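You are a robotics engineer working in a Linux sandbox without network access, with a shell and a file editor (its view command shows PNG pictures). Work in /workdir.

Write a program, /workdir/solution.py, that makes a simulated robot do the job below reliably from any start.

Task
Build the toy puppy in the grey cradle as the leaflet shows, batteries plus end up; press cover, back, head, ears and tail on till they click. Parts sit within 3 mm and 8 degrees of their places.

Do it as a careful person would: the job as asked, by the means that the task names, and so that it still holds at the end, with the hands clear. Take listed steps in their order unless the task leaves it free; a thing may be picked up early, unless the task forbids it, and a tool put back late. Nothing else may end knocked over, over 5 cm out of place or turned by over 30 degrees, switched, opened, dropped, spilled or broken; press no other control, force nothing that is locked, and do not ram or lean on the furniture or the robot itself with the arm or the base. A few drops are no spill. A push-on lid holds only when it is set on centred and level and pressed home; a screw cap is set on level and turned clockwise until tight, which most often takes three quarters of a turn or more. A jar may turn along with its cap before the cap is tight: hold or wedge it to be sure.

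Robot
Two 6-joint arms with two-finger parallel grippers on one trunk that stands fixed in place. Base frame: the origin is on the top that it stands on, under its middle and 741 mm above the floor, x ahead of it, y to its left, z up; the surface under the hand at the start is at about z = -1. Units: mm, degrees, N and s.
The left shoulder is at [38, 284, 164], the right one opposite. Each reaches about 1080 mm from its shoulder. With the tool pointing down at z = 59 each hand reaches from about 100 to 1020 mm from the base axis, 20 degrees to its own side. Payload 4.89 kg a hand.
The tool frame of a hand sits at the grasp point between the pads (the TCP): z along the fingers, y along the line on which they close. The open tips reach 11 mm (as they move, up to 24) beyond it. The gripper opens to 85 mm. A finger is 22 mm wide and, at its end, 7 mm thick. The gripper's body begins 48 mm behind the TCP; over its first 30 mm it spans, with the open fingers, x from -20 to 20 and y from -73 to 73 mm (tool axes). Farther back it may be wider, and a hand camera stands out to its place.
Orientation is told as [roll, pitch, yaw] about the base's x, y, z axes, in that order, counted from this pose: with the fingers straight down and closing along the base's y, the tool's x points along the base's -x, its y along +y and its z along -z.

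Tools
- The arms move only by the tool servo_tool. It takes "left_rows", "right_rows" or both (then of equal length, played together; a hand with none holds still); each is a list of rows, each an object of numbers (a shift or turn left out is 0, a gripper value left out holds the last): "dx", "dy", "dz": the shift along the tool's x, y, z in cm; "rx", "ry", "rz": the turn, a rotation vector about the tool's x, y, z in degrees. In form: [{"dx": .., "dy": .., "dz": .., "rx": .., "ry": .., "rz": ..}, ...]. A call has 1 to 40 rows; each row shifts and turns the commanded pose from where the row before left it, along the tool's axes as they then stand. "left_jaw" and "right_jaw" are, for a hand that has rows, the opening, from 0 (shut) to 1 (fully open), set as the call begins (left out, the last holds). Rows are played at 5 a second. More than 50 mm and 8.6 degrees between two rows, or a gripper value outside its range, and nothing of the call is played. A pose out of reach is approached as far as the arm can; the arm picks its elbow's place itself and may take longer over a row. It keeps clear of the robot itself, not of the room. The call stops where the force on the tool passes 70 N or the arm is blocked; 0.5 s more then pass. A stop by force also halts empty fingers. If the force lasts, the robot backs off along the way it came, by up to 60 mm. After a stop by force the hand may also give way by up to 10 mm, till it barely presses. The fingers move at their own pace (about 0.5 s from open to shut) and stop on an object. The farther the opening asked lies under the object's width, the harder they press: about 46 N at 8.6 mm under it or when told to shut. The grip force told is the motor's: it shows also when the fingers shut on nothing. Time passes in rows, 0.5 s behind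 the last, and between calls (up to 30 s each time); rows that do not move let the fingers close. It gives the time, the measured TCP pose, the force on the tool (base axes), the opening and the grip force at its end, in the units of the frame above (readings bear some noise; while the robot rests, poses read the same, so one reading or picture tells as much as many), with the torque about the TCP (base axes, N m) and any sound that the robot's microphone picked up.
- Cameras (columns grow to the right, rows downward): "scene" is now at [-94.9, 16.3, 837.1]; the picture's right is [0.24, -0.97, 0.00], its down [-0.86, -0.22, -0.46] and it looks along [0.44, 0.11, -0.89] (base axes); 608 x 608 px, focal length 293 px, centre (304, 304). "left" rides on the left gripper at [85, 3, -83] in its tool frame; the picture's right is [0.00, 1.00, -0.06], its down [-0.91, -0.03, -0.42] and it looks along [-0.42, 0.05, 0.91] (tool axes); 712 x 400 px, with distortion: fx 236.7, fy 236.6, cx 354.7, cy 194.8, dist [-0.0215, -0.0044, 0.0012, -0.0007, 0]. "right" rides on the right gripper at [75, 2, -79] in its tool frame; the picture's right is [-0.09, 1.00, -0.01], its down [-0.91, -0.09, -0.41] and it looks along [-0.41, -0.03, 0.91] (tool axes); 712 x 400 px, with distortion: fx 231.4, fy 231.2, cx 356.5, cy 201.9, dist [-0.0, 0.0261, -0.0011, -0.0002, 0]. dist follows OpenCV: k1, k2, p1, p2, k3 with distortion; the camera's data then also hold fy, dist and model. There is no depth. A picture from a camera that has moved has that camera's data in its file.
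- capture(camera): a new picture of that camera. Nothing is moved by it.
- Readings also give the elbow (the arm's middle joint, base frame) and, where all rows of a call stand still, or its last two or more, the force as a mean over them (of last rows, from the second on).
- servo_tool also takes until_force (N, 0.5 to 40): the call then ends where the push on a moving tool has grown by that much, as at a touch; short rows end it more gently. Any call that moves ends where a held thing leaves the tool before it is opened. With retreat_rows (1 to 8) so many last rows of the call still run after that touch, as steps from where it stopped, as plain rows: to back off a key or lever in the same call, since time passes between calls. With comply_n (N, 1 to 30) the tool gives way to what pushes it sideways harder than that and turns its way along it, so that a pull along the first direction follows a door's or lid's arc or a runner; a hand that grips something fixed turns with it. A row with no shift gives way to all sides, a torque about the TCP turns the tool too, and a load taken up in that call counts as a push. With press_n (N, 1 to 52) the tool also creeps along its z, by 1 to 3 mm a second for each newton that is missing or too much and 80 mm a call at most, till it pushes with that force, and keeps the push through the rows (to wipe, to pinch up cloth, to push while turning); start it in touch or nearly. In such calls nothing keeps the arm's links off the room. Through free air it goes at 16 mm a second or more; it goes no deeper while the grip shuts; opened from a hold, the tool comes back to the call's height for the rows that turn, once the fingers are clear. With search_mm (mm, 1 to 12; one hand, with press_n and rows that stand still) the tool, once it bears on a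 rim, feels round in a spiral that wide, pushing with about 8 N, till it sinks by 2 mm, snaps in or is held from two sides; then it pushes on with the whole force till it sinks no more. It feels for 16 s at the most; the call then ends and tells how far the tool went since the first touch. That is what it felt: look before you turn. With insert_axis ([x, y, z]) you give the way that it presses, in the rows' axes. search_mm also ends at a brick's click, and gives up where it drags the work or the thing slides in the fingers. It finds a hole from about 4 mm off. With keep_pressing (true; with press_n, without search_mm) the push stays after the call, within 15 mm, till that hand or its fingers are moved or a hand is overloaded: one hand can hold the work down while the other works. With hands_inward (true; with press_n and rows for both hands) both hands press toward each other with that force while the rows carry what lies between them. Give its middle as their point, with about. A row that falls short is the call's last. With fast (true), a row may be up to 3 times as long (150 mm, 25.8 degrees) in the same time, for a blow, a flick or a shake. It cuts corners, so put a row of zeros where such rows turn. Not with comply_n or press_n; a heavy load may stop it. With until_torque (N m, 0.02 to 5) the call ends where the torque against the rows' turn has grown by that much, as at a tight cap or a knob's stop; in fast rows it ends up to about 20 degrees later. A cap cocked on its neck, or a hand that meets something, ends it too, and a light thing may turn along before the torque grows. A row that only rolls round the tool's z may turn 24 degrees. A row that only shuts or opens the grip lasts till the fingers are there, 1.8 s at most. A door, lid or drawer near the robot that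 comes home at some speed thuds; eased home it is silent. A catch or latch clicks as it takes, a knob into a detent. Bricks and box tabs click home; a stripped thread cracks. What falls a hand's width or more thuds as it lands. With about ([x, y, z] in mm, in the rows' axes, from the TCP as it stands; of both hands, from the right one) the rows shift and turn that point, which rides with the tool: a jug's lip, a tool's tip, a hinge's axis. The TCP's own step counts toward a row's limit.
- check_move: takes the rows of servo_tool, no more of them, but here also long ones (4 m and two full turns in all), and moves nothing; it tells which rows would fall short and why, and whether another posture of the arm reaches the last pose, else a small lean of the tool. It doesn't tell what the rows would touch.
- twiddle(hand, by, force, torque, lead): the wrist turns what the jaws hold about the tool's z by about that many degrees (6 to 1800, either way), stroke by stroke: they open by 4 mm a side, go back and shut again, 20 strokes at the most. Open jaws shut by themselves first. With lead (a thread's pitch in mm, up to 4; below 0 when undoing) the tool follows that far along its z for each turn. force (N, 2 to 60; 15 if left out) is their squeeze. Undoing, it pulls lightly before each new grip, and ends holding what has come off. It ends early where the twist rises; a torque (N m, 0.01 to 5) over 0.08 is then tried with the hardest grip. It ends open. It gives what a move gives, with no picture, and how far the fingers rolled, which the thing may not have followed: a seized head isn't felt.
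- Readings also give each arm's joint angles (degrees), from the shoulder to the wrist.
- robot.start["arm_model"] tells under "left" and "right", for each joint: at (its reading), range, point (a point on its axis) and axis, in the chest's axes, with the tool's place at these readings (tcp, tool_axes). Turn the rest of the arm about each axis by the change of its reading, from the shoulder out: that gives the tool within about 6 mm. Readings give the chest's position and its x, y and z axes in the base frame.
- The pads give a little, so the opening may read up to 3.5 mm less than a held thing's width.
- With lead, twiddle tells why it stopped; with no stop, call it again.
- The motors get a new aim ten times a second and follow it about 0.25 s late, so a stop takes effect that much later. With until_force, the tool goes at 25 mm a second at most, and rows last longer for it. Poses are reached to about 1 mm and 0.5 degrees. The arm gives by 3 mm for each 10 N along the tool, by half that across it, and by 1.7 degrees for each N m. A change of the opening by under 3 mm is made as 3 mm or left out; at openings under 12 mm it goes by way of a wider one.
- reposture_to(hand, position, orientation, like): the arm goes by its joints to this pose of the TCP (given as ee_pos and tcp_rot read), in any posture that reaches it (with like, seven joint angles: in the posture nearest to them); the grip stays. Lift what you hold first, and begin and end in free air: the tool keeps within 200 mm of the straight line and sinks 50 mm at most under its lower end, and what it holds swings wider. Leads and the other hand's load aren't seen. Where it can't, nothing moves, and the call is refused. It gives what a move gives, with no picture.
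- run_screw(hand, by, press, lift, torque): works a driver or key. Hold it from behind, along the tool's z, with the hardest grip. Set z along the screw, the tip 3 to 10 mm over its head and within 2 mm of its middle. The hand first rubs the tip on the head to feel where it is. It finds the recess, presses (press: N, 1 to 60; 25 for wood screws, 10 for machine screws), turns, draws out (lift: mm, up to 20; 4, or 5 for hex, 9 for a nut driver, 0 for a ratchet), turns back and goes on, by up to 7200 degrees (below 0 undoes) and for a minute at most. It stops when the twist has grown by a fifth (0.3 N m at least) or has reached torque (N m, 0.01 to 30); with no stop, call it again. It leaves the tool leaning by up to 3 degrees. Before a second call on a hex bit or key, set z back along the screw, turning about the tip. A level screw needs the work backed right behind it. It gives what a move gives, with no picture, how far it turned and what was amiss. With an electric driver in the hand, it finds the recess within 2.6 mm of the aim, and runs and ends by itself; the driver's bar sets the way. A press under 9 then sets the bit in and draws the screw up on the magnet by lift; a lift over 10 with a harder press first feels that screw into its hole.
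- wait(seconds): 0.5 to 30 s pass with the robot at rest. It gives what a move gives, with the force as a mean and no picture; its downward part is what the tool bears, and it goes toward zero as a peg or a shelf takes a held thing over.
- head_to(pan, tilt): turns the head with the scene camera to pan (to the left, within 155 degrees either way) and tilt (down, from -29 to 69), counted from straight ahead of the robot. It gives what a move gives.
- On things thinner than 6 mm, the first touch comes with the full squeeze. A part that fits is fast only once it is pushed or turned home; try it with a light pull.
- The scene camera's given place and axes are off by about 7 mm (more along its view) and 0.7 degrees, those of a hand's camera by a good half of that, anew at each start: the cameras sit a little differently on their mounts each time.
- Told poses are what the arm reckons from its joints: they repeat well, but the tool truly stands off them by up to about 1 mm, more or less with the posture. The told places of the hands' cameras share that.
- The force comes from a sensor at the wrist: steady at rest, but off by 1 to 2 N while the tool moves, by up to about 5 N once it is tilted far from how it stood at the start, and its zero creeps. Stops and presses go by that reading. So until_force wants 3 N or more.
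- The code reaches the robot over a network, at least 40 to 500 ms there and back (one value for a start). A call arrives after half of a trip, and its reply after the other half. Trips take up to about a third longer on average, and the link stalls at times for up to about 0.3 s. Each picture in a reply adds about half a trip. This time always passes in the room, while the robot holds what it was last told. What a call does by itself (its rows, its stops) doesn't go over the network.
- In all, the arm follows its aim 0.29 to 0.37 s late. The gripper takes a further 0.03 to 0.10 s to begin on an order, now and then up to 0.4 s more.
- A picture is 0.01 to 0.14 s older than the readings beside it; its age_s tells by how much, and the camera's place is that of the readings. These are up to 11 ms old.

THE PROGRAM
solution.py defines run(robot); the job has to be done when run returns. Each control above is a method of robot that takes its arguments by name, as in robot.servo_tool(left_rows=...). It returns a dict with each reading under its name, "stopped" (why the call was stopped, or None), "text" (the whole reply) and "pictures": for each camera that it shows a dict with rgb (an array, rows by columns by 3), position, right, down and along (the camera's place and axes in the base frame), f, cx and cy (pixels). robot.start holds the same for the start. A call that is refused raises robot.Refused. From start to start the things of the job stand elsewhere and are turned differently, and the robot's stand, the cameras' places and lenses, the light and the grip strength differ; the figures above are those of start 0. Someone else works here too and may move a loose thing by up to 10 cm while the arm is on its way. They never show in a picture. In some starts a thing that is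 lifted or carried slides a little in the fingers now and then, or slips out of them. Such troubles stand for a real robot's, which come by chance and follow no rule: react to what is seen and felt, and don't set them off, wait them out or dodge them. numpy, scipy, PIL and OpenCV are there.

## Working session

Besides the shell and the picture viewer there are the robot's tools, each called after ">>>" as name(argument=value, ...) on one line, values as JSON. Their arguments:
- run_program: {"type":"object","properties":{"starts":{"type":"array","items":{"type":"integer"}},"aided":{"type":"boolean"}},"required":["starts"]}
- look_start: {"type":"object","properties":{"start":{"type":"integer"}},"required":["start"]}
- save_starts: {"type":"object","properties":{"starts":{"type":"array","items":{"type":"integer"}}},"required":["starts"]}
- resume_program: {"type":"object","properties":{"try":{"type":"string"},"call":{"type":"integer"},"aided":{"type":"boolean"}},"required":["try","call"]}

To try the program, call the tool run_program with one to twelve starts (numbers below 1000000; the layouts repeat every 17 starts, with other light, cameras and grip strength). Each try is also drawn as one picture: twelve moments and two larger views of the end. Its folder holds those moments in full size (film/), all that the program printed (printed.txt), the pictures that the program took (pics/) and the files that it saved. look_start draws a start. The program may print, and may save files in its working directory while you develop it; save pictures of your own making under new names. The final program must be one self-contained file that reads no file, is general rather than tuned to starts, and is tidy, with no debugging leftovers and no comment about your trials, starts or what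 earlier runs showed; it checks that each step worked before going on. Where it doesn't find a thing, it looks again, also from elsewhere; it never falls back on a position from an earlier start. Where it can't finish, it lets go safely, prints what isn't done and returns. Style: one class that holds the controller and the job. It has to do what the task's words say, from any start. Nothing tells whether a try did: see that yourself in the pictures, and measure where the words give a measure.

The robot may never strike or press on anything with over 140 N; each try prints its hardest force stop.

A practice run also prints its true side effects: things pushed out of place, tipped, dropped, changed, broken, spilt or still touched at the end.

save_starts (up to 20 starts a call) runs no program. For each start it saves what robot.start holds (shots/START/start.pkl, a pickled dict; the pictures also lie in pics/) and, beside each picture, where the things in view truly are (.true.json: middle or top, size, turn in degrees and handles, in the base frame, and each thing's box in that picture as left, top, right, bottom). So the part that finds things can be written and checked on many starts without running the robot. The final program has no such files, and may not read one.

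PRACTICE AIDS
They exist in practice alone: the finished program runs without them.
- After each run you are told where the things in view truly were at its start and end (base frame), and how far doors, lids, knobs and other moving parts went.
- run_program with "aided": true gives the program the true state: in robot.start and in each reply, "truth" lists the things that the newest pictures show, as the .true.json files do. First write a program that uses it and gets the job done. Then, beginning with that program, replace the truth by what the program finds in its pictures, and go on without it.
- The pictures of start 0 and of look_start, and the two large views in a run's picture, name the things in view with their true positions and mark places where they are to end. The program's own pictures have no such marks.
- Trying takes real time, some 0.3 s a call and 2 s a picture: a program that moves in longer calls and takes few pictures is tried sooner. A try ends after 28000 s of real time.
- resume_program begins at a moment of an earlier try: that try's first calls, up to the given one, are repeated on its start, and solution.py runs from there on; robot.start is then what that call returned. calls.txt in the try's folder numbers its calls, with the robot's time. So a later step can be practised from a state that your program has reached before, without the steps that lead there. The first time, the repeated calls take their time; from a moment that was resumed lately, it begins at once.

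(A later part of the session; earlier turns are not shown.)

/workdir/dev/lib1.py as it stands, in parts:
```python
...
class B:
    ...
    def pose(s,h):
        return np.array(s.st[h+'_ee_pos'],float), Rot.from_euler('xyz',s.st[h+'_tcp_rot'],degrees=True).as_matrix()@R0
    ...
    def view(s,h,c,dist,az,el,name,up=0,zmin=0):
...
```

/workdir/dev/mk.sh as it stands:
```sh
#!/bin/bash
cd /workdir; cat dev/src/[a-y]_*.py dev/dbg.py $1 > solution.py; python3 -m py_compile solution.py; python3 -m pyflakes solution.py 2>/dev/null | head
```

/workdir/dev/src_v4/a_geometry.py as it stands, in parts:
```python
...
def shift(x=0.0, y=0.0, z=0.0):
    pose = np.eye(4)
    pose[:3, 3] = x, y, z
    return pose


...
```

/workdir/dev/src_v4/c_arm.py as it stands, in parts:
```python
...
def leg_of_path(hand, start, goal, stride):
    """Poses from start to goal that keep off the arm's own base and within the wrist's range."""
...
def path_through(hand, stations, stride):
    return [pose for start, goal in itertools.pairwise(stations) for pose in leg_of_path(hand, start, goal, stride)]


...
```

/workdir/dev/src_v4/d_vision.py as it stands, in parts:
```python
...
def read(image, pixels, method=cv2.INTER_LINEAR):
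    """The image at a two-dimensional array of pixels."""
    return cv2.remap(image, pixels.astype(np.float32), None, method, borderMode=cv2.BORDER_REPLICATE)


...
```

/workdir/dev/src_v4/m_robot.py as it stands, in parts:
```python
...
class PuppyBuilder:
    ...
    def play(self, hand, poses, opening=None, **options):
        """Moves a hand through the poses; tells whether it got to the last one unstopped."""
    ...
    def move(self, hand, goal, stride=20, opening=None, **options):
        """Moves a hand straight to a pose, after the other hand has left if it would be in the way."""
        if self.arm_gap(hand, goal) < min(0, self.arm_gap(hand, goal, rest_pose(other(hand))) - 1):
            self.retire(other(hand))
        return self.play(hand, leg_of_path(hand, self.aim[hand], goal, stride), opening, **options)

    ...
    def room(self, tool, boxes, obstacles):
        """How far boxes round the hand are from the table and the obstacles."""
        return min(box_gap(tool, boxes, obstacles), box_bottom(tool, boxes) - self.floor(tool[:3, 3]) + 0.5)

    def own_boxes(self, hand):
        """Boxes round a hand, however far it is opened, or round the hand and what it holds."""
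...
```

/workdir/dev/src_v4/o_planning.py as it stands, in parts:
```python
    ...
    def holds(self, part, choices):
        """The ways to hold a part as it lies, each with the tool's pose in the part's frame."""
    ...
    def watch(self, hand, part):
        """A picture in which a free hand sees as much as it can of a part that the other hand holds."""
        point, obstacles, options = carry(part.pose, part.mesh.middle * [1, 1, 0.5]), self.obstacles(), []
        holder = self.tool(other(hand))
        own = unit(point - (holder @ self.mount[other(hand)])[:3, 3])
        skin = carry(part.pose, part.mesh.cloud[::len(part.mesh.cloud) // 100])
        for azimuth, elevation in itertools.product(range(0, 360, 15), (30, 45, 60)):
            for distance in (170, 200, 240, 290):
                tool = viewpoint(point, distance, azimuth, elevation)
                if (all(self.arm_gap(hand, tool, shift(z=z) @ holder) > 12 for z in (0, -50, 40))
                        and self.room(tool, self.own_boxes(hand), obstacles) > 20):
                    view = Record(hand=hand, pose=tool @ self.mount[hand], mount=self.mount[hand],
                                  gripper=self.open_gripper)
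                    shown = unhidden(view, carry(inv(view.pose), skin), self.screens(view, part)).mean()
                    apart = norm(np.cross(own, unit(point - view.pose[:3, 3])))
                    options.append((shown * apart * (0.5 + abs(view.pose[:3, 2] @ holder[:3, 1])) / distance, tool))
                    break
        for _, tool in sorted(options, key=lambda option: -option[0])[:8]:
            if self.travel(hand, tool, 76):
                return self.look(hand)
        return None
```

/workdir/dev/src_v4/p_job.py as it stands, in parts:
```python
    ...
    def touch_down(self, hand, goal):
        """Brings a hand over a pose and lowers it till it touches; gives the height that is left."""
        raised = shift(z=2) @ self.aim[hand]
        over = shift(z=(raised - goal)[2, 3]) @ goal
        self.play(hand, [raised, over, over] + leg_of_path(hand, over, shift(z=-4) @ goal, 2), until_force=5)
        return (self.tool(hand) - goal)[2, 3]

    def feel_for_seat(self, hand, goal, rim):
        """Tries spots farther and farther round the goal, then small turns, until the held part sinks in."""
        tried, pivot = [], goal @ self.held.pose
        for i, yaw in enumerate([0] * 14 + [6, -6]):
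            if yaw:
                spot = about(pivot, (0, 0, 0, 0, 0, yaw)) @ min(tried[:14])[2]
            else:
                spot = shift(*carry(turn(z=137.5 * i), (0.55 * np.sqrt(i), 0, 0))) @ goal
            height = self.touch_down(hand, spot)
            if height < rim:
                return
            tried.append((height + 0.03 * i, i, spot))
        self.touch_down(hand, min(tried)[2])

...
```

View /tmp/a.jpg

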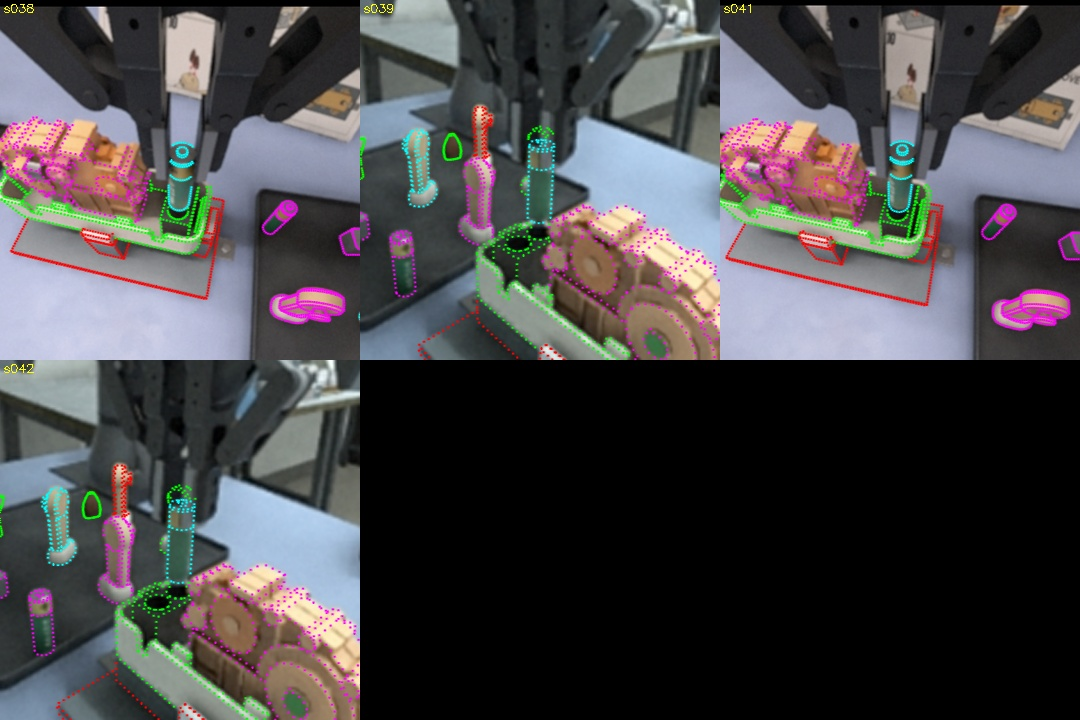

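```bash
cd /workdir && python3 - <<'P'
import re
def sub(f,a,b):
    s=open(f).read(); assert s.count(a)==1,(f,a,s.count(a)); open(f,'w').write(s.replace(a,b))
f='dev/src/p_job.py'
sub(f,'''        raised = shift(z=2) @ self.aim[hand]
        over = shift(z=(raised - goal)[2, 3]) @ goal
        self.play(hand, [raised, over, over] + leg_of_path(hand, over, shift(z=-4) @ goal, 2), until_force=5)
''','''        over = shift(z=(self.aim[hand] - goal)[2, 3]) @ goal
        self.play(hand, path_through(hand, [self.aim[hand], over, over, shift(z=-4) @ goal], 2), until_force=5)
''')
sub(f,'''        """Tries spots farther and farther round the goal, then small turns, until the held part sinks in."""''',
'''        """Tries spots farther and farther round the goal, then small turns, till the held part sinks or sticks in."""''')
sub(f,'''            if height < rim:
                return
            tried''','''            if height < rim or not self.move(hand, shift(z=2.5) @ self.aim[hand], until_force=5):
                return
            tried''')
f='dev/src/o_planning.py'
sub(f,'''        """A picture in which a free hand sees as much as it can of a part that the other hand holds."""''',
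'''        """A picture from a new side in which a free hand sees much of a part that the other hand holds."""''')
sub(f,'''                        and self.room(tool, self.own_boxes(hand), obstacles) > 20):
                    view''','''                        and self.room(tool, self.own_boxes(hand), obstacles) > 20
                        and norm((tool - self.aim[hand])[:3, 3]) > 15):
                    view''')
P
cat dev/src/o_planning.py | sed -n 1,154p; cat dev/x3.py
```

```text
    # ---- choosing grips

    def holds(self, part, choices):
        """The ways to hold a part as it lies, each with the tool's pose in the part's frame."""
        for grip in choices:
            x, y, z = (part.pose @ grip.axes)[2, :3]
            width, point = self.scale * grip.width, self.scale * grip.point
            for tilt, aside in itertools.product(TILTS, (0, 4, -4, 7, -7)) if abs(y) < 0.5 else ():
                tool = (shift(*point) @ grip.axes @ turn(y=np.degrees(np.arctan2(x, z)) + tilt) @ DOWN
                        @ shift(aside, 0, grip.depth - tip_reach(width)))
                if self.off_floor(part.pose @ tool, width):
                    cost = grip.penalty + abs(tilt) / 12 + aside ** 2 / 25 + 8 * abs(y)
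                    yield Record(tool=tool, point=point, width=width, cost=cost + self.misgiving(part.pose @ tool))

    def off_floor(self, tool, width, lean=66):
        """Whether a hand leans no more than that and stays above the floor."""
        return (-tool[2, 2] > np.cos(np.radians(lean))
                and box_bottom(tool, hand_boxes(width, width)) > self.floor(tool[:3, 3]) + 0.5)

    def elbow_room(self, hand, tool, rise, beside):
        """The least gap of an arm on its way straight down to a pose."""
        return min(self.arm_gap(hand, shift(z=z) @ tool, beside) for z in (0, rise / 2, rise))

    def shaft_room(self, tool, width, play, obstacles):
        """The room round a hand that comes straight down to a pose and there closes its play."""
        return min(self.room(shift(z=z) @ tool, hand_boxes(width + play, width), obstacles) for z in (0, 22))

    def first_fit(self, hand, hold, targets, obstacles):
        """Among groups of poses, the handiest at which a part held in that way can be let go, and the room there."""
        for group in targets:
            for target in sorted(group, key=lambda target: (target @ hold.tool)[0, 0]):
                tool = target @ hold.tool
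                if (self.off_floor(tool, hold.width) and self.elbow_room(hand, tool, 90, rest_pose(other(hand))) > 6
                        and (room := self.shaft_room(tool, hold.width, 7, obstacles)) > 1):
                    return target, room
        return None, 0

    def pick_cost(self, hand, part, hold, obstacles):
        """How awkward it is to pick a part up in that way, and whether the other arm is to be stowed for it."""
        tool, besides = part.pose @ hold.tool, (rest_pose(other(hand)), stow_poses(other(hand))[-1])
        if (widest := self.elbow_room(hand, tool, 115, besides[1])) < 6:
            return np.inf, False
        room = self.shaft_room(tool, hold.width, 5, obstacles)
        if room < 1 or not fits_round(hold, part):
            return np.inf, False
        stow = bool(self.elbow_room(hand, tool, 115, besides[0]) < 6)
        gap = min(load_gap(hand, shift(z=z) @ tool, part.mesh, inv(hold.tool), besides[stow]) for z in (60, 115))
        shortfalls = np.maximum(0, [8 - room, 3 - room, -gap, 12 - widest])
        return 5 * stow + shortfalls @ [0.6, 3, 0.7, 0.5], stow

    def plan(self, part, choices, targets):
        """The best hand and hold for taking a part to one of the target poses, or None."""
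        obstacles, best = self.obstacles(part), Record(cost=np.inf)
        holds = [hold for hold in self.holds(part, choices) if self.off_floor(targets[0][0] @ hold.tool, hold.width)]
        options = [(hold.cost + np.exp(-side * part.pose[1, 3] / 125), hand, hold)
                   for hold in holds for hand, side in HANDS.items()]
        for cost, hand, hold in sorted(options, key=lambda option: option[0]):
            if cost >= best.cost:
                break
            trouble, stow = self.pick_cost(hand, part, hold, obstacles)
            if cost + trouble < best.cost:
                target, room = self.first_fit(hand, hold, targets, obstacles)
                cost += trouble + 3 * max(0, 2 - room)
                if room and cost < best.cost:
                    best = Record(cost=cost, part=part, hand=hand, hold=hold, stow=stow, target=target)
        if best.cost == np.inf:
            return None
        pick, width = part.pose @ best.hold.tool, best.hold.width
        best.opening = width + next((play for play in (18, 12, 7)
                                     if self.shaft_room(pick, width, 1.4 * play, obstacles) > 1), 5)
        return best

    def misgiving(self, tool):
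        """A penalty for grips like those that have failed."""
        return sum(5 * np.exp(-norm((tool - failed)[:3, 3]) / 12 - norm(rotation_vector(inv(tool) @ failed)) / 35)
                   for failed in self.failed_grips)

    def spare_places(self, part, rest, shunned=()):
        """Groups of poses with room all round at which a part can be set down in the given attitude."""
        obstacles = self.obstacles(part)
        around, above = clearance_map(obstacles), clearance_map(obstacles[obstacles[:, 2] > self.table + 35])
        places = TABLE[::5, ::5].reshape(-1, 3).copy()
        from_base = np.hypot(places[:, 0] - 60, abs(places[:, 1]) - 420)
        kept = (places[:, 0] > 160) & (places[:, 0] < self.cradle.pose[0, 3] + 150) & (abs(places[:, 1]) < 450)
        places, from_base = places[kept & (from_base > 260)], from_base[kept & (from_base > 260)]
        places[:, 2] = self.floor(places)
        poses = [turn(z=yaw) @ standing(part.mesh, rest) for yaw in range(0, 360, 30)]
        gaps = np.array([read_map(around, places[:, None] + carry(pose, part.mesh.bulk[::7])).min(1) for pose in poses])
        merit = (3 * np.minimum(gaps, 25).max(0) + np.minimum(gaps, 25).mean(0) + np.minimum(from_base, 340) / 2
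                 + np.minimum(read_map(above, places[None])[0], 110)
                 - norm(places - part.pose[:3, 3], axis=1) / 20 - 1000 * (gaps.max(0) < 6))
        for thing in shunned:
            merit -= 500 * (norm(places - middle_of(thing), axis=1) < 100 + thing.mesh.half[0])
        for _ in range(4):
            i = merit.argmax()
            merit[norm(places - places[i], axis=1) < 70] = -np.inf
            yield [shift(*places[i]) @ pose for pose, gap in zip(poses, gaps[:, i])
                   if gap >= np.clip(0.7 * gaps[:, i].max(), 6, 18)]

    def turning_holds(self, part, attitudes):
        """The holds by which a part can be turned from the way it lies into one of the attitudes."""
        sort, middle = KINDS[part.kind], middle_of(part)
        poses = [shift(*middle[:2], self.floor(middle)) @ standing(part.mesh, rest) for rest in attitudes]
        return [hold for hold in self.holds(part, sort.grips + sort.spare)
                if any(self.off_floor(pose @ hold.tool, hold.width, 47) for pose in poses) and fits_round(hold, part)]

    def plan_aside(self, part, rest, onward=(), shunned=()):
        """A plan for setting a part down in an attitude, such that it can be turned on into an onward one."""
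        sort, targets = KINDS[part.kind], list(self.spare_places(part, rest, shunned))
        if onward and targets[0]:
            moved, obstacles = copy_at(part, targets[0][0]), self.obstacles(part)
            holds = self.turning_holds(moved, onward[:1]) or self.turning_holds(moved, onward)
            targets = [[pose for pose in group if any(self.pick_cost(hand, copy_at(part, pose), hold, obstacles)[0] < 12
                                                      for hold in holds for hand in HANDS)] for group in targets]
        targets = list(filter(None, targets))
        return self.plan(part, sort.grips + sort.spare, targets) if targets else None

    def preparations(self, part):
        """Moves that may make a part fit to be gripped: to right it, move it, turn it over or move others."""
        attitudes = rests(part.kind, part.mesh)
        now = np.argmax([rest[2, :3] @ part.pose[2, :3] for rest in attitudes])
        moves = [(part, attitudes[i], attitudes[:min(i, 1)]) for i in range(now)]
        elsewhere = part, attitudes[now], attitudes[:now], [part]
        moves.insert(1 if self.turning_holds(part, attitudes[:1]) else now, elsewhere)
        near = KDTree(carry(part.pose, part.mesh.cloud))
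        gaps = [near.query(carry(thing.pose, thing.mesh.cloud))[0].min() for thing in self.loose]
        return moves + [(self.loose[i], np.eye(4), (), [part]) for i in np.argsort(gaps)[1:] if gaps[i] < 70]

    def plan_step(self, step):
        """A plan for a step, or else for a move that will make it possible; and which of the two it is."""
        parts = self.in_stock(step.name)
        plans = [self.plan(part, KINDS[step.name].grips, [self.seats(step)]) for part in parts if upright(part.pose)]
        if any(plans):
            return min(filter(None, plans), key=lambda plan: plan.cost), True
        for move in itertools.chain.from_iterable(map(self.preparations, parts)):
            if plan := self.plan_aside(*move):
                return plan, False
        self.spot = middle_of(parts[0])
        self.forget(parts[0])
        raise RuntimeError('there is no way to grip it')

    def clear_above(self, tool, boxes):
        """The lowest pose straight above a pose at which the boxes are clear of everything."""
        obstacles = self.obstacles()
        while self.room(tool, boxes, obstacles) < 20:
            tool = shift(z=5) @ tool
        return tool

    def seats(self, step):
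        """The poses, alike to the eye, in which a part sits where the leaflet shows it."""
        base = next(thing for thing in [self.cradle, *self.built] if thing.kind == step.base)
        return [base.pose @ shift(*self.scale * step.place) @ turn(z=yaw)
                for yaw in range(0, 360, KINDS[step.name].period)]

SETS=[('gearbox','cover','left leg','tail','head'),('battery','right leg','collar','ear'),('belly','battery','cover','back')]
class X(Dbg):
    drops=None; skipped=()
    def steps_left(s): return [q for q in Dbg.steps_left(s) if id(q) not in s.skipped]
    def go(s, hand, goal, opening=None):
        if s.held and s.held.part.kind in s.drops and (path:=s.route(hand,goal)):
            k=s.held.part.kind; s.drops.remove(k); n=max(1,int(len(path)*s.rng.uniform(.1,.8)))
            s.play(hand,path[:n]); h=s.held; s.held=None; s.play(hand,path[n:n+2],h.hold.width+8); s.move(hand,shift(z=15)@s.aim[hand]); s.held=h
            log('NOTE DROP',k,'#%d'%s.robot.n,s.tool(hand)[:3,3].round()); s.move(hand,s.aim[hand],opening=0)
        return Dbg.go(s,hand,goal,opening)
    def survey(s,*a,**k):
        before=list(s.loose); Dbg.survey(s,*a,**k)
        for p in s.loose:
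            if not any(p is q for q in before): log('NOTE found',p.kind,middle_of(p).round(),'up',p.pose[2,:3].round(1),'m %.2f'%p.fit.match,'true',[(t['centre'],t['tilt']) for t in s.robot.last.get('truth') or [] if p.kind in t['name'] and norm(t['centre']-middle_of(p))<40])
    def work_on(s,step):
        if not s.drops and not s.last_kind==step.name: raise KeyboardInterrupt
        s.last_kind=step.name; Dbg.work_on(s,step)
    def build(s):
        while True:
            try: return Dbg.build(s)
            except KeyboardInterrupt: s.steps_left=lambda:[]; return
            except (RuntimeError,LookupError) as e:
                q=s.steps_left()[0]; log('NOTE GIVE UP',q.name,e); print('GIVE UP',q.name,e)
                if q.name in('belly','back','head') or s.held: s.steps_left=lambda:[]; return
                s.skipped+=(id(q),); X.find_furniture=X.take_stock=lambda s:None
def run(robot):
    b=make(robot,cls=X); seed=int(abs(np.sum(robot.start['left_ee_pos'])*10+robot.start['pictures']['left']['f']*10)); b.rng=np.random.default_rng(seed)
    b.drops=list(SETS[seed%3]); log('NOTE SET',b.drops); b.run()
```

```bash
cd /workdir && python3 - <<'P'
def sub(f,a,b):
    s=open(f).read(); assert s.count(a)==1,(f,a,s.count(a)); open(f,'w').write(s.replace(a,b))
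f='dev/src/o_planning.py'
sub(f,'''                        and self.room(tool, self.own_boxes(hand), obstacles) > 20
                        and norm((tool - self.aim[hand])[:3, 3]) > 15):
                    view''','''                        and self.room(tool, self.own_boxes(hand), obstacles) > 20):
                    view''')
sub(f,'''                    options.append((shown * apart * (0.5 + abs(view.pose[:3, 2] @ holder[:3, 1])) / distance, tool))
''','''                    sideways = 0.5 + abs(view.pose[:3, 2] @ holder[:3, 1])
                    novelty = 1 if norm((tool - self.aim[hand])[:3, 3]) > 15 else 0.7
                    options.append((shown * apart * sideways * novelty / distance, tool))
''')
sub(f,'''A picture from a new side in which a free hand sees much of a part that the other hand holds.''','''A picture in which a free hand sees much of a part that the other hand holds, best from a new side.''')
P
cat dev/res.sh; bash dev/res.sh 034_start133 355 1
```

```text
#!/bin/bash
# res.sh run call steps
cat > /workdir/dev/x4.py <<P
class X(Dbg):
    n=0
    def steps_left(s): q=Dbg.steps_left(s); return q[:max(0,len(q)-X.n)]
def run(robot):
    b=make(robot,'/workdir/runs/$1/state_$2.pk',X); X.n=len(b.steps_left())-$3; b.run()
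P
bash /workdir/dev/mk.sh dev/x4.py
```

>>> resume_program(try="034_start133", call=355)

```text
start 133: the program ran to its end; ended at 1106 s after 37 calls; force stops 0; side effects: none; picture: runs/035_start133/film.png
truly, at the start (base frame, mm): belly shell middle [212.0, 245.0, 15.0], turned -83.0 degrees; tested gearbox middle [293.0, 225.0, 34.0], turned -158.0 degrees; green battery middle [399.0, -275.0, 20.0], turned 124.0 degrees; green battery middle [443.0, -298.0, 20.0], turned 9.0 degrees; left leg middle [261.0, -352.0, 33.0], turned -69.0 degrees; left leg middle [343.0, -289.0, 33.0], turned -132.0 degrees; right leg middle [297.0, -410.0, 33.0], turned 138.0 degrees; right leg middle [339.0, -368.0, 33.0], turned 178.0 degrees; red collar middle [473.0, -396.0, -1.0], turned 58.0 degrees; battery cover middle [445.0, -357.0, 4.0], turned -50.0 degrees; back shell middle [370.0, 278.0, 37.0], turned 96.0 degrees; puppy head middle [284.0, 345.0, 21.0], turned 93.0 degrees; brown ear middle [308.0, -500.0, 9.0], turned 167.0 degrees; brown ear middle [357.0, -429.0, 9.0], turned 117.0 degrees; puppy tail middle [413.0, -427.0, 18.0], turned 92.0 degrees; puppy leaflet middle [641.0, -137.0, 116.0], turned -89.0 degrees
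truly, at the end (base frame, mm): belly shell middle [309.0, -74.0, 60.0], turned -86.0 degrees; left leg middle [277.0, -126.0, 38.0], turned -86.0 degrees; left leg middle [270.0, -20.0, 38.0], turned -85.0 degrees; right leg middle [340.0, -15.0, 38.0], turned -86.0 degrees; right leg middle [349.0, -121.0, 38.0], turned -86.0 degrees; red collar middle [306.0, -18.0, 138.0], turned 52.0 degrees; back shell middle [309.0, -74.0, 113.0], turned -86.0 degrees; puppy head middle [305.0, -6.0, 170.0], turned -86.0 degrees; brown ear middle [308.0, -500.0, 9.0], turned 167.0 degrees; brown ear middle [357.0, -429.0, 9.0], turned 117.0 degrees; puppy tail middle [313.0, -138.0, 157.0], turned -87.0 degrees; limb tray middle [368.0, -376.0, -3.0], turned -63.0 degrees
The puppy is built.
```

```bash
cd /workdir && tail -32 runs/035_start133/log.txt | cut -c1-190
```

```text
   #366 t1041 l 30 [304.3 -13.8 225.7] lean [-24.5  -2.3] yaw 95.3 err [-1.9 -0.2 -0.1] F [ 0.62  0.45 -0.64] w 54.9    
   look s117 left #367
   track head first 2.30 best 2.30   [0. 0. 0.] [-0. -0. -0.]
   #368 t1045 l 5 [304.3 -13.8 200.7] lean [-24.5  -2.3] yaw 95.3 err [ 0.3  0.5 -0.3] F [ 1.1  0.9 -0.4] w 54.9 {'until_force': 5}   
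   look s118 left #369
   #370 t1053 r 19 [ 235.3 -124.9  324.3] lean [ 39.  -22.5] yaw 60.0 err [-1.5 -0.9  1.2] F [ 0.69 -0.98 -1.03] w 76.4    
   look s119 right #371
   head s118,s119 x [-0.1 -0.2 -0.4 -0.2 -0.8  0.3] m 2.13 slack [1.  0.2 0.1]
LINE [2.13, 2.12, 2.13, 2.1, 2.11] [-0.1 -0.2 -0.4] [-0.2 -0.8  0.3]
   #372 t1057 l 5 [305.1 -13.8 192.4] lean [-25.3  -2.4] yaw 95.3 err [ 0.2  0.4 -0.2] F [ 0.9  0.9 -0.7] w 54.9 {'until_force': 5}   
   #373 t1059 l 13 [305.1 -13.8 172.2] lean [-25.3  -2.4] yaw 95.3 err [-0.1  0.2 14.4] F [ 0.1  2.9 -0.8] w 54.9 {'until_force': 5} NOT stopped in row 8 (left hand): FORCE; the commanded po
   #374 t1061 l 1 [305.1 -13.8 189.1] lean [-25.3  -2.4] yaw 95.3 err [-0.2 -0.5 -0.1] F [ 1.   1.2 -0.8] w 54.9 {'until_force': 5}   
   #375 t1063 l 11 [304.7 -13.4 172.2] lean [-25.3  -2.4] yaw 95.3 err [ 0.3  0.5 13.8] F [ 0.5  1.6 -0.6] w 54.9 {'until_force': 5} NOT stopped in row 6 (left hand): FORCE; the commanded po
   #376 t1064 l 1 [304.7 -13.4 188.5] lean [-25.3  -2.4] yaw 95.3 err [0.3 0.3 0.5] F [-0.1  1.3 -0.6] w 54.9 {'until_force': 5}   
   #377 t1066 l 11 [305.2 -14.6 172.2] lean [-25.3  -2.4] yaw 95.3 err [-0.4  0.9 14.5] F [ 0.4  2.6 -0.6] w 54.9 {'until_force': 5} NOT stopped in row 6 (left hand): FORCE; the commanded po
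   #378 t1068 l 1 [305.2 -14.6 189.2] lean [-25.3  -2.4] yaw 95.3 err [-0.3 -0.2  0.3] F [ 1.1  1.7 -1.1] w 54.9 {'until_force': 5}   
   #379 t1070 l 11 [305.7 -13.1 172.2] lean [-25.3  -2.4] yaw 95.3 err [-0.2  0.4 13. ] F [-0.3  0.3  0. ] w 54.9 {'until_force': 5} NOT stopped in row 7 (left hand): FORCE; the commanded po
   #380 t1073 l 8 [305.7 -13.1 185.2] lean [-25.3  -2.4] yaw 95.3 err [-0.3  0.5 -1.2] F [-1.38  1.77  6.37] w 54.9 {'press_n': 8.0}   
   #381 t1076 l 8 [305.2 -12.5 184. ] lean [-25.7  -2.7] yaw 95.4 err [ 0.2 -0.1 -0.1] F [-1.15  1.97  9.25] w 54.9 {'press_n': 10.0}   
   #382 t1078 l 8 [305.2 -12.5 183.9] lean [-25.7  -2.8] yaw 95.4 err [ 0.3  0.  -1.6] F [-2.64  2.88 15.01] w 54.9 {'press_n': 17.0}   
   #383 t1081 l 8 [305.  -12.2 182.3] lean [-25.9  -2.8] yaw 95.3 err [ 0.5 -0.2 -1.2] F [-3.41  3.82 22.69] w 54.9 {'press_n': 24.0}   
   #384 t1084 l 8 [304.8 -11.9 181.1] lean [-26.   -2.8] yaw 95.2 err [ 0.5 -0.5 -4.8] F [-1.95  3.61 27.27] w 54.3 {'press_n': 31.0}   {'heard': 'snap'}
   #385 t1087 l 8 [305.3 -12.4 176.3] lean [-26.   -2.9] yaw 95.2 err [-0.5  0.   0.2] F [ 0.97 -0.1   4.95] w 54.3 {'press_n': 1.0}   
INSERT touch:10.4 touch:9.8 touch:10.5 touch:9.0 8(6):7.8 10(9):7.7 17(15):6.1 24(23):4.9 31(27):0.1* 1(5):0.3 [-0.3  1.4]
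   #386 t1088 l 1 [304.8 -12.4 176.5] lean [-25.6  -2.7] yaw 95.5 err [-0.1 -0.  -1.2] F [0.57 0.64 0.39] w 62.7    
   #387 t1091 l 8 [304.7 -12.4 245.3] lean [-25.6  -2.7] yaw 95.5 err [-0.7 -0.   0.1] F [-0.2  0.7 -0.8] w 62.7    
   #388 t1093 l 1 [304.  -12.4 245.4] lean [-25.6  -2.7] yaw 95.5 err [ 0. -0.  0.] F [-0.05  0.78 -0.54] w 75.9    
   look s120 left #389
   look s121 right #390
INSPECT head True [ 0.2  0.4 -0.1] [0.4 0.1 0.6] [2.47, 2.47, 2.42] snap
   #391 t1100 r 19 [ 400. -560.  360.] lean [0. 0.] yaw 0.0 err [-0.2 -0.4 -0.2] F [ 0.36 -0.61  1.15] w 76.4    
   #392 t1105 l 21 [400. 560. 360.] lean [0. 0.] yaw 0.0 err [ 1.8 -0.7  2.4] F [-0.53  1.01  0.29] w 75.9    
```

```bash
cd /workdir && bash dev/mk.sh dev/x3.py
```

```text
(no output)
```

>>> run_program(starts=[140,141,142,143,144,145], aided=true)

```text
start 140: the program ran to its end; ended at 1710 s after 713 calls; force stops 0; side effects: none; picture: runs/036_start140/film.png
truly, at the start (base frame, mm): belly shell middle [274.0, -425.0, 20.0], turned 89.0 degrees; tested gearbox middle [346.0, -484.0, 39.0], turned 3.0 degrees; green battery middle [295.0, 347.0, 25.0], turned 55.0 degrees; green battery middle [319.0, 300.0, 25.0], turned -136.0 degrees; left leg middle [189.0, 196.0, 38.0], turned 113.0 degrees; right leg middle [216.0, 293.0, 38.0], turned 92.0 degrees; right leg middle [246.0, 240.0, 38.0], turned 146.0 degrees; red collar middle [380.0, 163.0, 5.0], turned -148.0 degrees; battery cover middle [349.0, 220.0, 10.0], turned 69.0 degrees; back shell middle [429.0, -412.0, 42.0], turned -95.0 degrees; puppy head middle [357.0, -350.0, 26.0], turned -105.0 degrees; brown ear middle [203.0, 107.0, 15.0], turned -22.0 degrees; brown ear middle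 [268.0, 140.0, 15.0], turned -125.0 degrees; puppy tail middle [309.0, 190.0, 23.0], turned -117.0 degrees; puppy leaflet middle [625.0, 39.0, 119.0], turned -91.0 degrees; limb tray middle [263.0, 222.0, 3.0], turned -72.0 degrees
truly, at the end (base frame, mm): belly shell middle [310.0, -84.0, 64.0], turned -84.0 degrees; left leg middle [281.0, -135.0, 42.0], turned -84.0 degrees; left leg middle [270.0, -33.0, 42.0], turned -83.0 degrees; right leg middle [339.0, -26.0, 42.0], turned -84.0 degrees; right leg middle [349.0, -128.0, 42.0], turned -84.0 degrees; back shell middle [310.0, -84.0, 114.0], turned -84.0 degrees; puppy head middle [304.0, -19.0, 169.0], turned -85.0 degrees; brown ear middle [293.0, -34.0, 203.0], turned -89.0 degrees; brown ear middle [318.0, -32.0, 203.0], turned -85.0 degrees; puppy tail middle [316.0, -146.0, 157.0], turned -85.0 degrees; body tray middle [348.0, -426.0, 3.0], turned -89.0 degrees
battery: it slipped out of the fingers; trying again
right leg: it slipped out of the fingers; trying again
collar: it slipped out of the fingers; trying again
ear: it slipped out of the fingers; trying again
The puppy is built.

start 141: the program ran to its end; ended at 1178 s after 415 calls; force stops 0; side effects: none; picture: runs/036_start141/film.png
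truly, at the start (base frame, mm): belly shell middle [229.0, 354.0, 20.0], turned 81.0 degrees; tested gearbox middle [303.0, 288.0, 39.0], turned 165.0 degrees; green battery middle [433.0, -120.0, 24.0], turned 35.0 degrees; green battery middle [437.0, -163.0, 24.0], turned 139.0 degrees; left leg middle [371.0, -181.0, 38.0], turned -134.0 degrees; left leg middle [282.0, -219.0, 38.0], turned 147.0 degrees; right leg middle [368.0, -121.0, 38.0], turned 9.0 degrees; right leg middle [297.0, -122.0, 38.0], turned -121.0 degrees; red collar middle [443.0, -301.0, 4.0], turned -118.0 degrees; battery cover middle [451.0, -215.0, 9.0], turned -11.0 degrees; back shell middle [384.0, 325.0, 42.0], turned -93.0 degrees; puppy head middle [315.0, 399.0, 25.0], turned 87.0 degrees; brown ear middle [288.0, -279.0, 14.0], turned -21.0 degrees; brown ear middle [353.0, -267.0, 14.0], turned -56.0 degrees; puppy tail middle [394.0, -263.0, 23.0], turned -83.0 degrees; puppy leaflet middle [620.0, 35.0, 118.0], turned -87.0 degrees
truly, at the end (base frame, mm): belly shell middle [272.0, 57.0, 66.0], turned -83.0 degrees; left leg middle [243.0, 3.0, 43.0], turned -83.0 degrees; left leg middle [230.0, 110.0, 43.0], turned -83.0 degrees; right leg middle [315.0, 12.0, 43.0], turned -83.0 degrees; right leg middle [302.0, 118.0, 43.0], turned -84.0 degrees; red collar middle [443.0, -301.0, 4.0], turned -118.0 degrees; back shell middle [272.0, 57.0, 119.0], turned -83.0 degrees; puppy head middle [315.0, 399.0, 25.0], turned 87.0 degrees; brown ear middle [288.0, -279.0, 14.0], turned -21.0 degrees; brown ear middle [353.0, -267.0, 14.0], turned -56.0 degrees; puppy tail middle [394.0, -263.0, 23.0], turned -83.0 degrees; body tray middle [308.0, 343.0, 1.0], turned -92.0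 degrees
belly: it slipped out of the fingers; trying again
belly: it slipped out of the fingers; trying again
battery: it slipped out of the fingers; trying again
cover: it slipped out of the fingers; trying again
back: it slipped out of the fingers; trying again
The puppy is built.

start 142: the program ran to its end; ended at 2196 s after 759 calls; force stops 0; side effects: none; picture: runs/036_start142/film.png
truly, at the start (base frame, mm): belly shell middle [233.0, -436.0, 23.0], turned 108.0 degrees; tested gearbox middle [320.0, -467.0, 42.0], turned 10.0 degrees; green battery middle [304.0, 257.0, 28.0], turned -75.0 degrees; green battery middle [329.0, 212.0, 28.0], turned 153.0 degrees; left leg middle [149.0, 210.0, 41.0], turned 98.0 degrees; left leg middle [242.0, 171.0, 41.0], turned -25.0 degrees; right leg middle [219.0, 249.0, 41.0], turned -155.0 degrees; right leg middle [186.0, 113.0, 41.0], turned -59.0 degrees; red collar middle [391.0, 113.0, 7.0], turned -160.0 degrees; battery cover middle [367.0, 175.0, 12.0], turned 47.0 degrees; back shell middle [388.0, -412.0, 45.0], turned 95.0 degrees; puppy head middle [286.0, -335.0, 29.0], turned 161.0 degrees; brown ear middle [194.0, 38.0, 17.0], turned -137.0 degrees; brown ear middle [232.0, 64.0, 17.0], turned 154.0 degrees; puppy tail middle [300.0, 93.0, 26.0], turned 55.0 degrees; puppy leaflet middle [634.0, -121.0, 123.0], turned -90.0 degrees
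truly, at the end (base frame, mm): belly shell middle [309.0, -135.0, 68.0], turned -93.0 degrees; left leg middle [277.0, -76.0, 46.0], turned -93.0 degrees; left leg middle [271.0, -182.0, 46.0], turned -93.0 degrees; right leg middle [347.0, -80.0, 46.0], turned -93.0 degrees; right leg middle [342.0, -186.0, 46.0], turned -94.0 degrees; red collar middle [391.0, 113.0, 7.0], turned -160.0 degrees; back shell middle [309.0, -135.0, 121.0], turned -93.0 degrees; puppy head middle [281.0, -346.0, 29.0], turned 169.0 degrees; brown ear middle [194.0, 38.0, 17.0], turned -137.0 degrees; brown ear middle [232.0, 64.0, 17.0], turned 154.0 degrees; puppy tail middle [300.0, 93.0, 26.0], turned 55.0 degrees; body tray middle [303.0, -422.0, 5.0], turned -83.0 degrees
belly: it slipped out of the fingers; trying again
belly: it is no longer where it was; trying again
battery: it slipped out of the fingers; trying again
cover: it slipped out of the fingers; trying again
cover: it is no longer where it was; trying again
back: it slipped out of the fingers; trying again
back: it is no longer where it was; trying again
back: it did not go into its seat; trying again
The puppy is built.

start 143: the program ran to its end; ended at 5496 s after 1697 calls; force stops 0; side effects: pp lid was dropped, not set down; picture: runs/036_start143/film.png
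truly, at the start (base frame, mm): belly shell middle [115.0, -205.0, 20.0], turned 97.0 degrees; tested gearbox middle [218.0, -258.0, 40.0], turned 11.0 degrees; green battery middle [423.0, 536.0, 25.0], turned -116.0 degrees; green battery middle [433.0, 454.0, 25.0], turned 12.0 degrees; left leg middle [262.0, 515.0, 39.0], turned -28.0 degrees; left leg middle [235.0, 463.0, 39.0], turned 74.0 degrees; right leg middle [335.0, 520.0, 39.0], turned -51.0 degrees; right leg middle [342.0, 434.0, 39.0], turned 9.0 degrees; red collar middle [424.0, 335.0, 3.0], turned -149.0 degrees; battery cover middle [415.0, 410.0, 9.0], turned -136.0 degrees; back shell middle [322.0, -191.0, 43.0], turned 88.0 degrees; puppy head middle [210.0, -121.0, 26.0], turned -82.0 degrees; brown ear middle [255.0, 361.0, 14.0], turned -172.0 degrees; brown ear middle [300.0, 375.0, 14.0], turned -176.0 degrees; puppy tail middle [345.0, 366.0, 23.0], turned 164.0 degrees; puppy leaflet middle [625.0, 212.0, 125.0], turned -94.0 degrees
truly, at the end (base frame, mm): belly shell middle [291.0, 126.0, 67.0], turned -92.0 degrees; left leg middle [257.0, 187.0, 44.0], turned -93.0 degrees; left leg middle [252.0, 76.0, 44.0], turned -92.0 degrees; right leg middle [330.0, 184.0, 44.0], turned -92.0 degrees; right leg middle [326.0, 73.0, 44.0], turned -92.0 degrees; red collar middle [293.0, 184.0, 149.0], turned -22.0 degrees; battery cover middle [519.0, 201.0, 10.0], turned 172.0 degrees; back shell middle [291.0, 126.0, 122.0], turned -92.0 degrees; puppy head middle [294.0, 197.0, 182.0], turned -92.0 degrees; brown ear middle [435.0, 240.0, 10.0], turned -179.0 degrees; puppy tail middle [289.0, 59.0, 168.0], turned -93.0 degrees; limb tray middle [344.0, 432.0, 0.0], turned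 -93.0 degrees
gearbox: it slipped out of the fingers; trying again
gearbox: the gearbox beside it has been moved; trying again
gearbox: the fingers did not close on it as they should; trying again
cover: it slipped out of the fingers; trying again
cover: there is no way to grip it; trying again
cover: it is no longer where it was; trying again
cover: it is no longer where it was; trying again
GIVE UP cover the cover was not found
left leg: it slipped out of the fingers; trying again
left leg: the ear beside it has been moved; trying again
left leg: it slipped out of the fingers; trying again
head: it slipped out of the fingers; trying again
The puppy is built.

start 144: the program ran to its end; ended at 1651 s after 620 calls; force stops 0; side effects: none; picture: runs/036_start144/film.png
truly, at the start (base frame, mm): belly shell middle [249.0, -395.0, 21.0], turned 88.0 degrees; tested gearbox middle [337.0, -462.0, 41.0], turned -33.0 degrees; green battery middle [436.0, 298.0, 26.0], turned -48.0 degrees; green battery middle [397.0, 226.0, 26.0], turned -57.0 degrees; left leg middle [313.0, 254.0, 39.0], turned -9.0 degrees; left leg middle [351.0, 297.0, 39.0], turned 35.0 degrees; right leg middle [273.0, 286.0, 39.0], turned -112.0 degrees; right leg middle [305.0, 359.0, 39.0], turned -180.0 degrees; red collar middle [357.0, 106.0, 5.0], turned 68.0 degrees; battery cover middle [412.0, 181.0, 10.0], turned -102.0 degrees; back shell middle [421.0, -414.0, 43.0], turned 83.0 degrees; puppy head middle [331.0, -329.0, 27.0], turned 124.0 degrees; brown ear middle [201.0, 254.0, 15.0], turned -144.0 degrees; brown ear middle [263.0, 192.0, 15.0], turned 178.0 degrees; puppy tail middle [303.0, 159.0, 24.0], turned -75.0 degrees; puppy leaflet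 middle [614.0, -204.0, 124.0], turned -83.0 degrees
truly, at the end (base frame, mm): belly shell middle [325.0, -83.0, 66.0], turned -87.0 degrees; left leg middle [292.0, -134.0, 44.0], turned -88.0 degrees; left leg middle [288.0, -28.0, 44.0], turned -88.0 degrees; right leg middle [359.0, -25.0, 44.0], turned -90.0 degrees; right leg middle [364.0, -131.0, 44.0], turned -88.0 degrees; red collar middle [322.0, -27.0, 144.0], turned 27.0 degrees; back shell middle [325.0, -83.0, 119.0], turned -87.0 degrees; puppy head middle [322.0, -16.0, 176.0], turned -87.0 degrees; brown ear middle [336.0, -30.0, 211.0], turned -85.0 degrees; brown ear middle [310.0, -31.0, 211.0], turned 91.0 degrees; puppy tail middle [329.0, -148.0, 164.0], turned -84.0 degrees; body tray middle [337.0, -407.0, 3.0], turned -95.0 degrees
battery: it slipped out of the fingers; trying again
right leg: it slipped out of the fingers; trying again
collar: it slipped out of the fingers; trying again
ear: it slipped out of the fingers; trying again
The puppy is built.

start 145: the program ran to its end; ended at 1949 s after 801 calls; force stops 0; side effects: none; picture: runs/036_start145/film.png
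truly, at the start (base frame, mm): belly shell middle [262.0, 311.0, 21.0], turned 102.0 degrees; tested gearbox middle [361.0, 249.0, 38.0], turned -128.0 degrees; green battery middle [425.0, -113.0, 25.0], turned 135.0 degrees; green battery middle [419.0, -164.0, 25.0], turned -140.0 degrees; left leg middle [345.0, -115.0, 37.0], turned 142.0 degrees; left leg middle [325.0, -218.0, 37.0], turned 69.0 degrees; right leg middle [247.0, -152.0, 37.0], turned -139.0 degrees; right leg middle [228.0, -219.0, 37.0], turned 131.0 degrees; red collar middle [423.0, -307.0, 6.0], turned -89.0 degrees; battery cover middle [445.0, -234.0, 11.0], turned -144.0 degrees; back shell middle [411.0, 352.0, 41.0], turned 107.0 degrees; puppy head middle [316.0, 420.0, 26.0], turned 172.0 degrees; brown ear middle [312.0, -260.0, 16.0], turned 7.0 degrees; puppy tail middle [364.0, -265.0, 24.0], turned 52.0 degrees; puppy leaflet middle [608.0, -94.0, 121.0], turned -85.0 degrees; limb tray middle [338.0, -223.0, 4.0], turned -90.0 degrees
truly, at the end (base frame, mm): belly shell middle [300.0, 26.0, 61.0], turned -89.0 degrees; left leg middle [266.0, 77.0, 41.0], turned -89.0 degrees; left leg middle [269.0, -19.0, 41.0], turned -90.0 degrees; right leg middle [331.0, 79.0, 41.0], turned -89.0 degrees; right leg middle [333.0, -18.0, 41.0], turned -89.0 degrees; red collar middle [298.0, 78.0, 133.0], turned 122.0 degrees; back shell middle [300.0, 26.0, 110.0], turned -89.0 degrees; puppy head middle [298.0, 88.0, 162.0], turned -89.0 degrees; brown ear middle [215.0, -284.0, 16.0], turned -165.0 degrees; brown ear middle [312.0, -260.0, 16.0], turned 7.0 degrees; puppy tail middle [301.0, -32.0, 150.0], turned -89.0 degrees; body tray middle [340.0, 328.0, 4.0], turned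 -69.0 degrees
gearbox: it slipped out of the fingers; trying again
gearbox: it is no longer where it was; trying again
cover: it slipped out of the fingers; trying again
left leg: it slipped out of the fingers; trying again
right leg: it has slid too far in the fingers; trying again
tail: it slipped out of the fingers; trying again
head: it slipped out of the fingers; trying again
The puppy is built.
```

```bash
cd /workdir; awk '/NOTE DROP cover/,/NOTE GIVE UP/' runs/036_start143/log.txt | grep -v "^   #\|^   look\|^   fit" | cut -c1-200 | head -70
```

```text
NOTE DROP cover #553 [311. 118. 209.]
TROUBLE #555 RuntimeError('it slipped out of the fingers')
STATE recover 555
SURVEY [311. 119. 186.] ['cover']
   cand cover [([294.0, 16.0, 15.0], 0.2, 0.86), ([293.0, 16.0, 16.0], -0.2, 0.75), ([341.0, 160.0, 12.0], 0.0, 0.7)]
SURVEYED ['cover'] [('gea', 1.77), ('bat', 1.91), ('bat', 2.05)]
STATE work cover 564
SURVEY [343. 433.  -5.] ['cover']
   cand cover [([235.0, 540.0, 11.0], 0.0, 0.68), ([236.0, 543.0, 9.0], 1.0, 0.62), ([236.0, 543.0, 11.0], -0.1, 0.58)]
SURVEYED ['cover'] [('lef', 2.3), ('lef', 2.25), ('rig', 2.43), ('rig', 2.07), ('tai', 1.94), ('col', 2.49), ('ear', 2.68), ('ear', 2.65)]
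SURVEY [ 217. -191.   -5.] ['cover']
   cand cover [([182.0, -99.0, 18.0], -0.0, 0.45), ([181.0, -97.0, 11.0], 0.0, 0.44), ([229.0, -84.0, 11.0], 0.0, 0.38)]
SURVEYED ['cover'] [('hea', 2.18)]
SURVEY [410.  63.   0.] ['cover']
   cand cover [([287.0, 18.0, 5.0], 1.0, 0.73), ([287.0, 16.0, 5.0], 1.0, 0.66), ([287.0, 6.0, 6.0], 0.1, 0.64)]
SURVEYED ['cover'] [('gea', 2.14), ('bat', 1.63), ('bat', 1.91)]
SURVEY [170.  63.   0.] ['cover']
   cand cover [([246.0, 123.0, 23.0], 0.2, 0.51), ([285.0, 6.0, 13.0], 0.0, 0.51), ([285.0, 15.0, 7.0], 0.0, 0.46)]
SURVEYED ['cover'] [('gea', 2.11), ('bat', 1.96), ('bat', 2.16)]
SURVEY [410. 303.   0.] ['cover']
   cand cover [([295.0, 239.0, 5.0], 1.0, 0.8), ([295.0, 248.0, 15.0], 0.1, 0.78), ([294.0, 239.0, 5.0], 1.0, 0.71)]
SURVEY [295. 248.  15.] ['cover']
   cand cover [([228.0, 315.0, 9.0], 0.2, 0.82), ([296.0, 250.0, 17.0], -0.0, 0.81), ([229.0, 316.0, 9.0], 1.0, 0.78)]
SURVEYED ['cover'] [('tai', 1.71), ('col', 2.29), ('ear', 2.54), ('ear', 2.48), ('gea', 1.82)]
SURVEYED ['cover'] [('rig', 2.36), ('tai', 1.93), ('col', 2.61), ('ear', 2.39), ('ear', 2.28)]
SURVEY [170. 303.   0.] ['cover']
   cand cover [([210.0, 420.0, 20.0], -0.1, 0.96), ([210.0, 421.0, 20.0], 0.1, 0.91), ([213.0, 431.0, 18.0], -0.1, 0.8)]
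SURVEY [210. 420.  20.] ['cover']
   cand cover [([233.0, 549.0, 9.0], 0.0, 0.88), ([224.0, 541.0, 8.0], 1.0, 0.87), ([233.0, 549.0, 9.0], 1.0, 0.87)]
SURVEYED ['cover'] [('lef', 2.08), ('lef', 2.1), ('rig', 2.12), ('rig', 2.38), ('tai', 1.86), ('ear', 2.63), ('ear', 2.88)]
SURVEYED ['cover'] [('ear', 2.75), ('ear', 2.82)]
SURVEY [ 410. -177.    0.] ['cover']
   cand cover [([341.0, -84.0, 10.0], 1.0, 0.59), ([345.0, -85.0, 11.0], 0.0, 0.5), ([342.0, -83.0, 9.0], 1.0, 0.48)]
SURVEYED ['cover'] []
SURVEY [ 170. -177.    0.] ['cover']
   cand cover [([181.0, -99.0, 20.0], -0.0, 0.36), ([230.0, -88.0, 11.0], 0.0, 0.35), ([238.0, -101.0, 20.0], 0.0, 0.34)]
SURVEYED ['cover'] [('hea', 2.21)]
SURVEY [410. 543.   0.] ['cover']
   cand cover [([461.0, 547.0, 6.0], 1.0, 0.88), ([470.0, 537.0, 6.0], 1.0, 0.84), ([340.0, 555.0, 11.0], 0.0, 0.79)]
SURVEY [461. 547.   6.] ['cover']
   cand cover [([327.0, 556.0, 11.0], 0.0, 0.79), ([333.0, 553.0, 6.0], 1.0, 0.79), ([347.0, 553.0, 6.0], 1.0, 0.78)]
SURVEYED ['cover'] [('rig', 2.3), ('rig', 2.53)]
SURVEYED ['cover'] [('lef', 2.24), ('rig', 2.51), ('rig', 2.43)]
SURVEY [170. 543.   0.] ['cover']
   cand cover [([233.0, 565.0, 8.0], 0.0, 0.63), ([221.0, 549.0, 11.0], 0.0, 0.6), ([228.0, 561.0, 20.0], -0.3, 0.59)]
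SURVEYED ['cover'] [('lef', 2.42), ('lef', 2.49), ('rig', 2.32)]
SURVEY [ 410. -417.    0.] ['cover']
   cand cover [([351.0, -299.0, 11.0], 0.0, 0.8), ([349.0, -297.0, 9.0], 1.0, 0.72), ([351.0, -299.0, 11.0], 0.0, 0.58)]
SURVEY [ 351. -299.   11.] ['cover']
   cand cover [([344.0, -163.0, 22.0], -0.0, 0.61), ([347.0, -200.0, 14.0], -0.1, 0.53), ([346.0, -297.0, 9.0], 1.0, 0.47)]
SURVEYED ['cover'] [('bac', 2.76)]
SURVEYED ['cover'] [('bac', 2.7)]
SURVEY [ 170. -417.    0.] ['cover']
   cand cover [([304.0, -315.0, 11.0], 0.1, 1.0), ([293.0, -313.0, 11.0], 1.0, 0.89), ([280.0, -312.0, 6.0], 1.0, 0.8)]
SURVEY [ 304. -315.   11.] ['cover']
   cand cover [([345.0, -298.0, 6.0], 1.0, 0.55), ([351.0, -298.0, 11.0], 0.0, 0.54), ([348.0, -205.0, 10.0], -0.0, 0.53)]
SURVEYED ['cover'] [('bac', 2.61)]
SURVEYED ['cover'] []
SURVEY [311. 119. 186.] ['cover']
   cand cover [([288.0, 16.0, 5.0], 1.0, 0.93), ([289.0, 5.0, 16.0], -0.0, 0.89), ([289.0, 16.0, 15.0], -0.0, 0.87)]
SURVEYED [] [('gea', 1.79), ('bat', 1.92), ('bat', 2.26)]
NOTE found cover [289.   5.  16.] up [ 0.1  1.  -0. ] m 0.89 true []
TROUBLE #707 RuntimeError('there is no way to grip it')
STATE recover 707
SURVEY [289.   5.  16.] ['cover']
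   cand cover [([261.0, 27.0, 23.0], -0.1, 0.72), ([288.0, 4.0, 18.0], -0.0, 0.65), ([289.0, 3.0, 18.0], -0.0, 0.62)]
SURVEYED ['cover'] [('hea', 2.32), ('gea', 2.16), ('bat', 1.8), ('bat', 2.14)]
STATE work cover 716
SURVEY [ 217. -191.   -5.] ['cover']
   cand cover [([333.0, -115.0, 12.0], 0.9, 0.37), ([335.0, -88.0, 10.0], -0.9, 0.36), ([183.0, -104.0, 20.0], 0.0, 0.36)]
```

```bash
cd /workdir && awk '/NOTE DROP cover/,/TROUBLE #707/' runs/036_start143/log.txt | grep -A12 "SURVEY \[410. 303" | grep look; python3 - <<'P'
import cv2
im=cv2.imread('/workdir/runs/036_start143/film.png'); cv2.imwrite('/tmp/a.jpg',im[-460:])
P
```

```text
   look s242 left #600
   look s243 left #602
   look s244 left #604
   look s245 left #606
```

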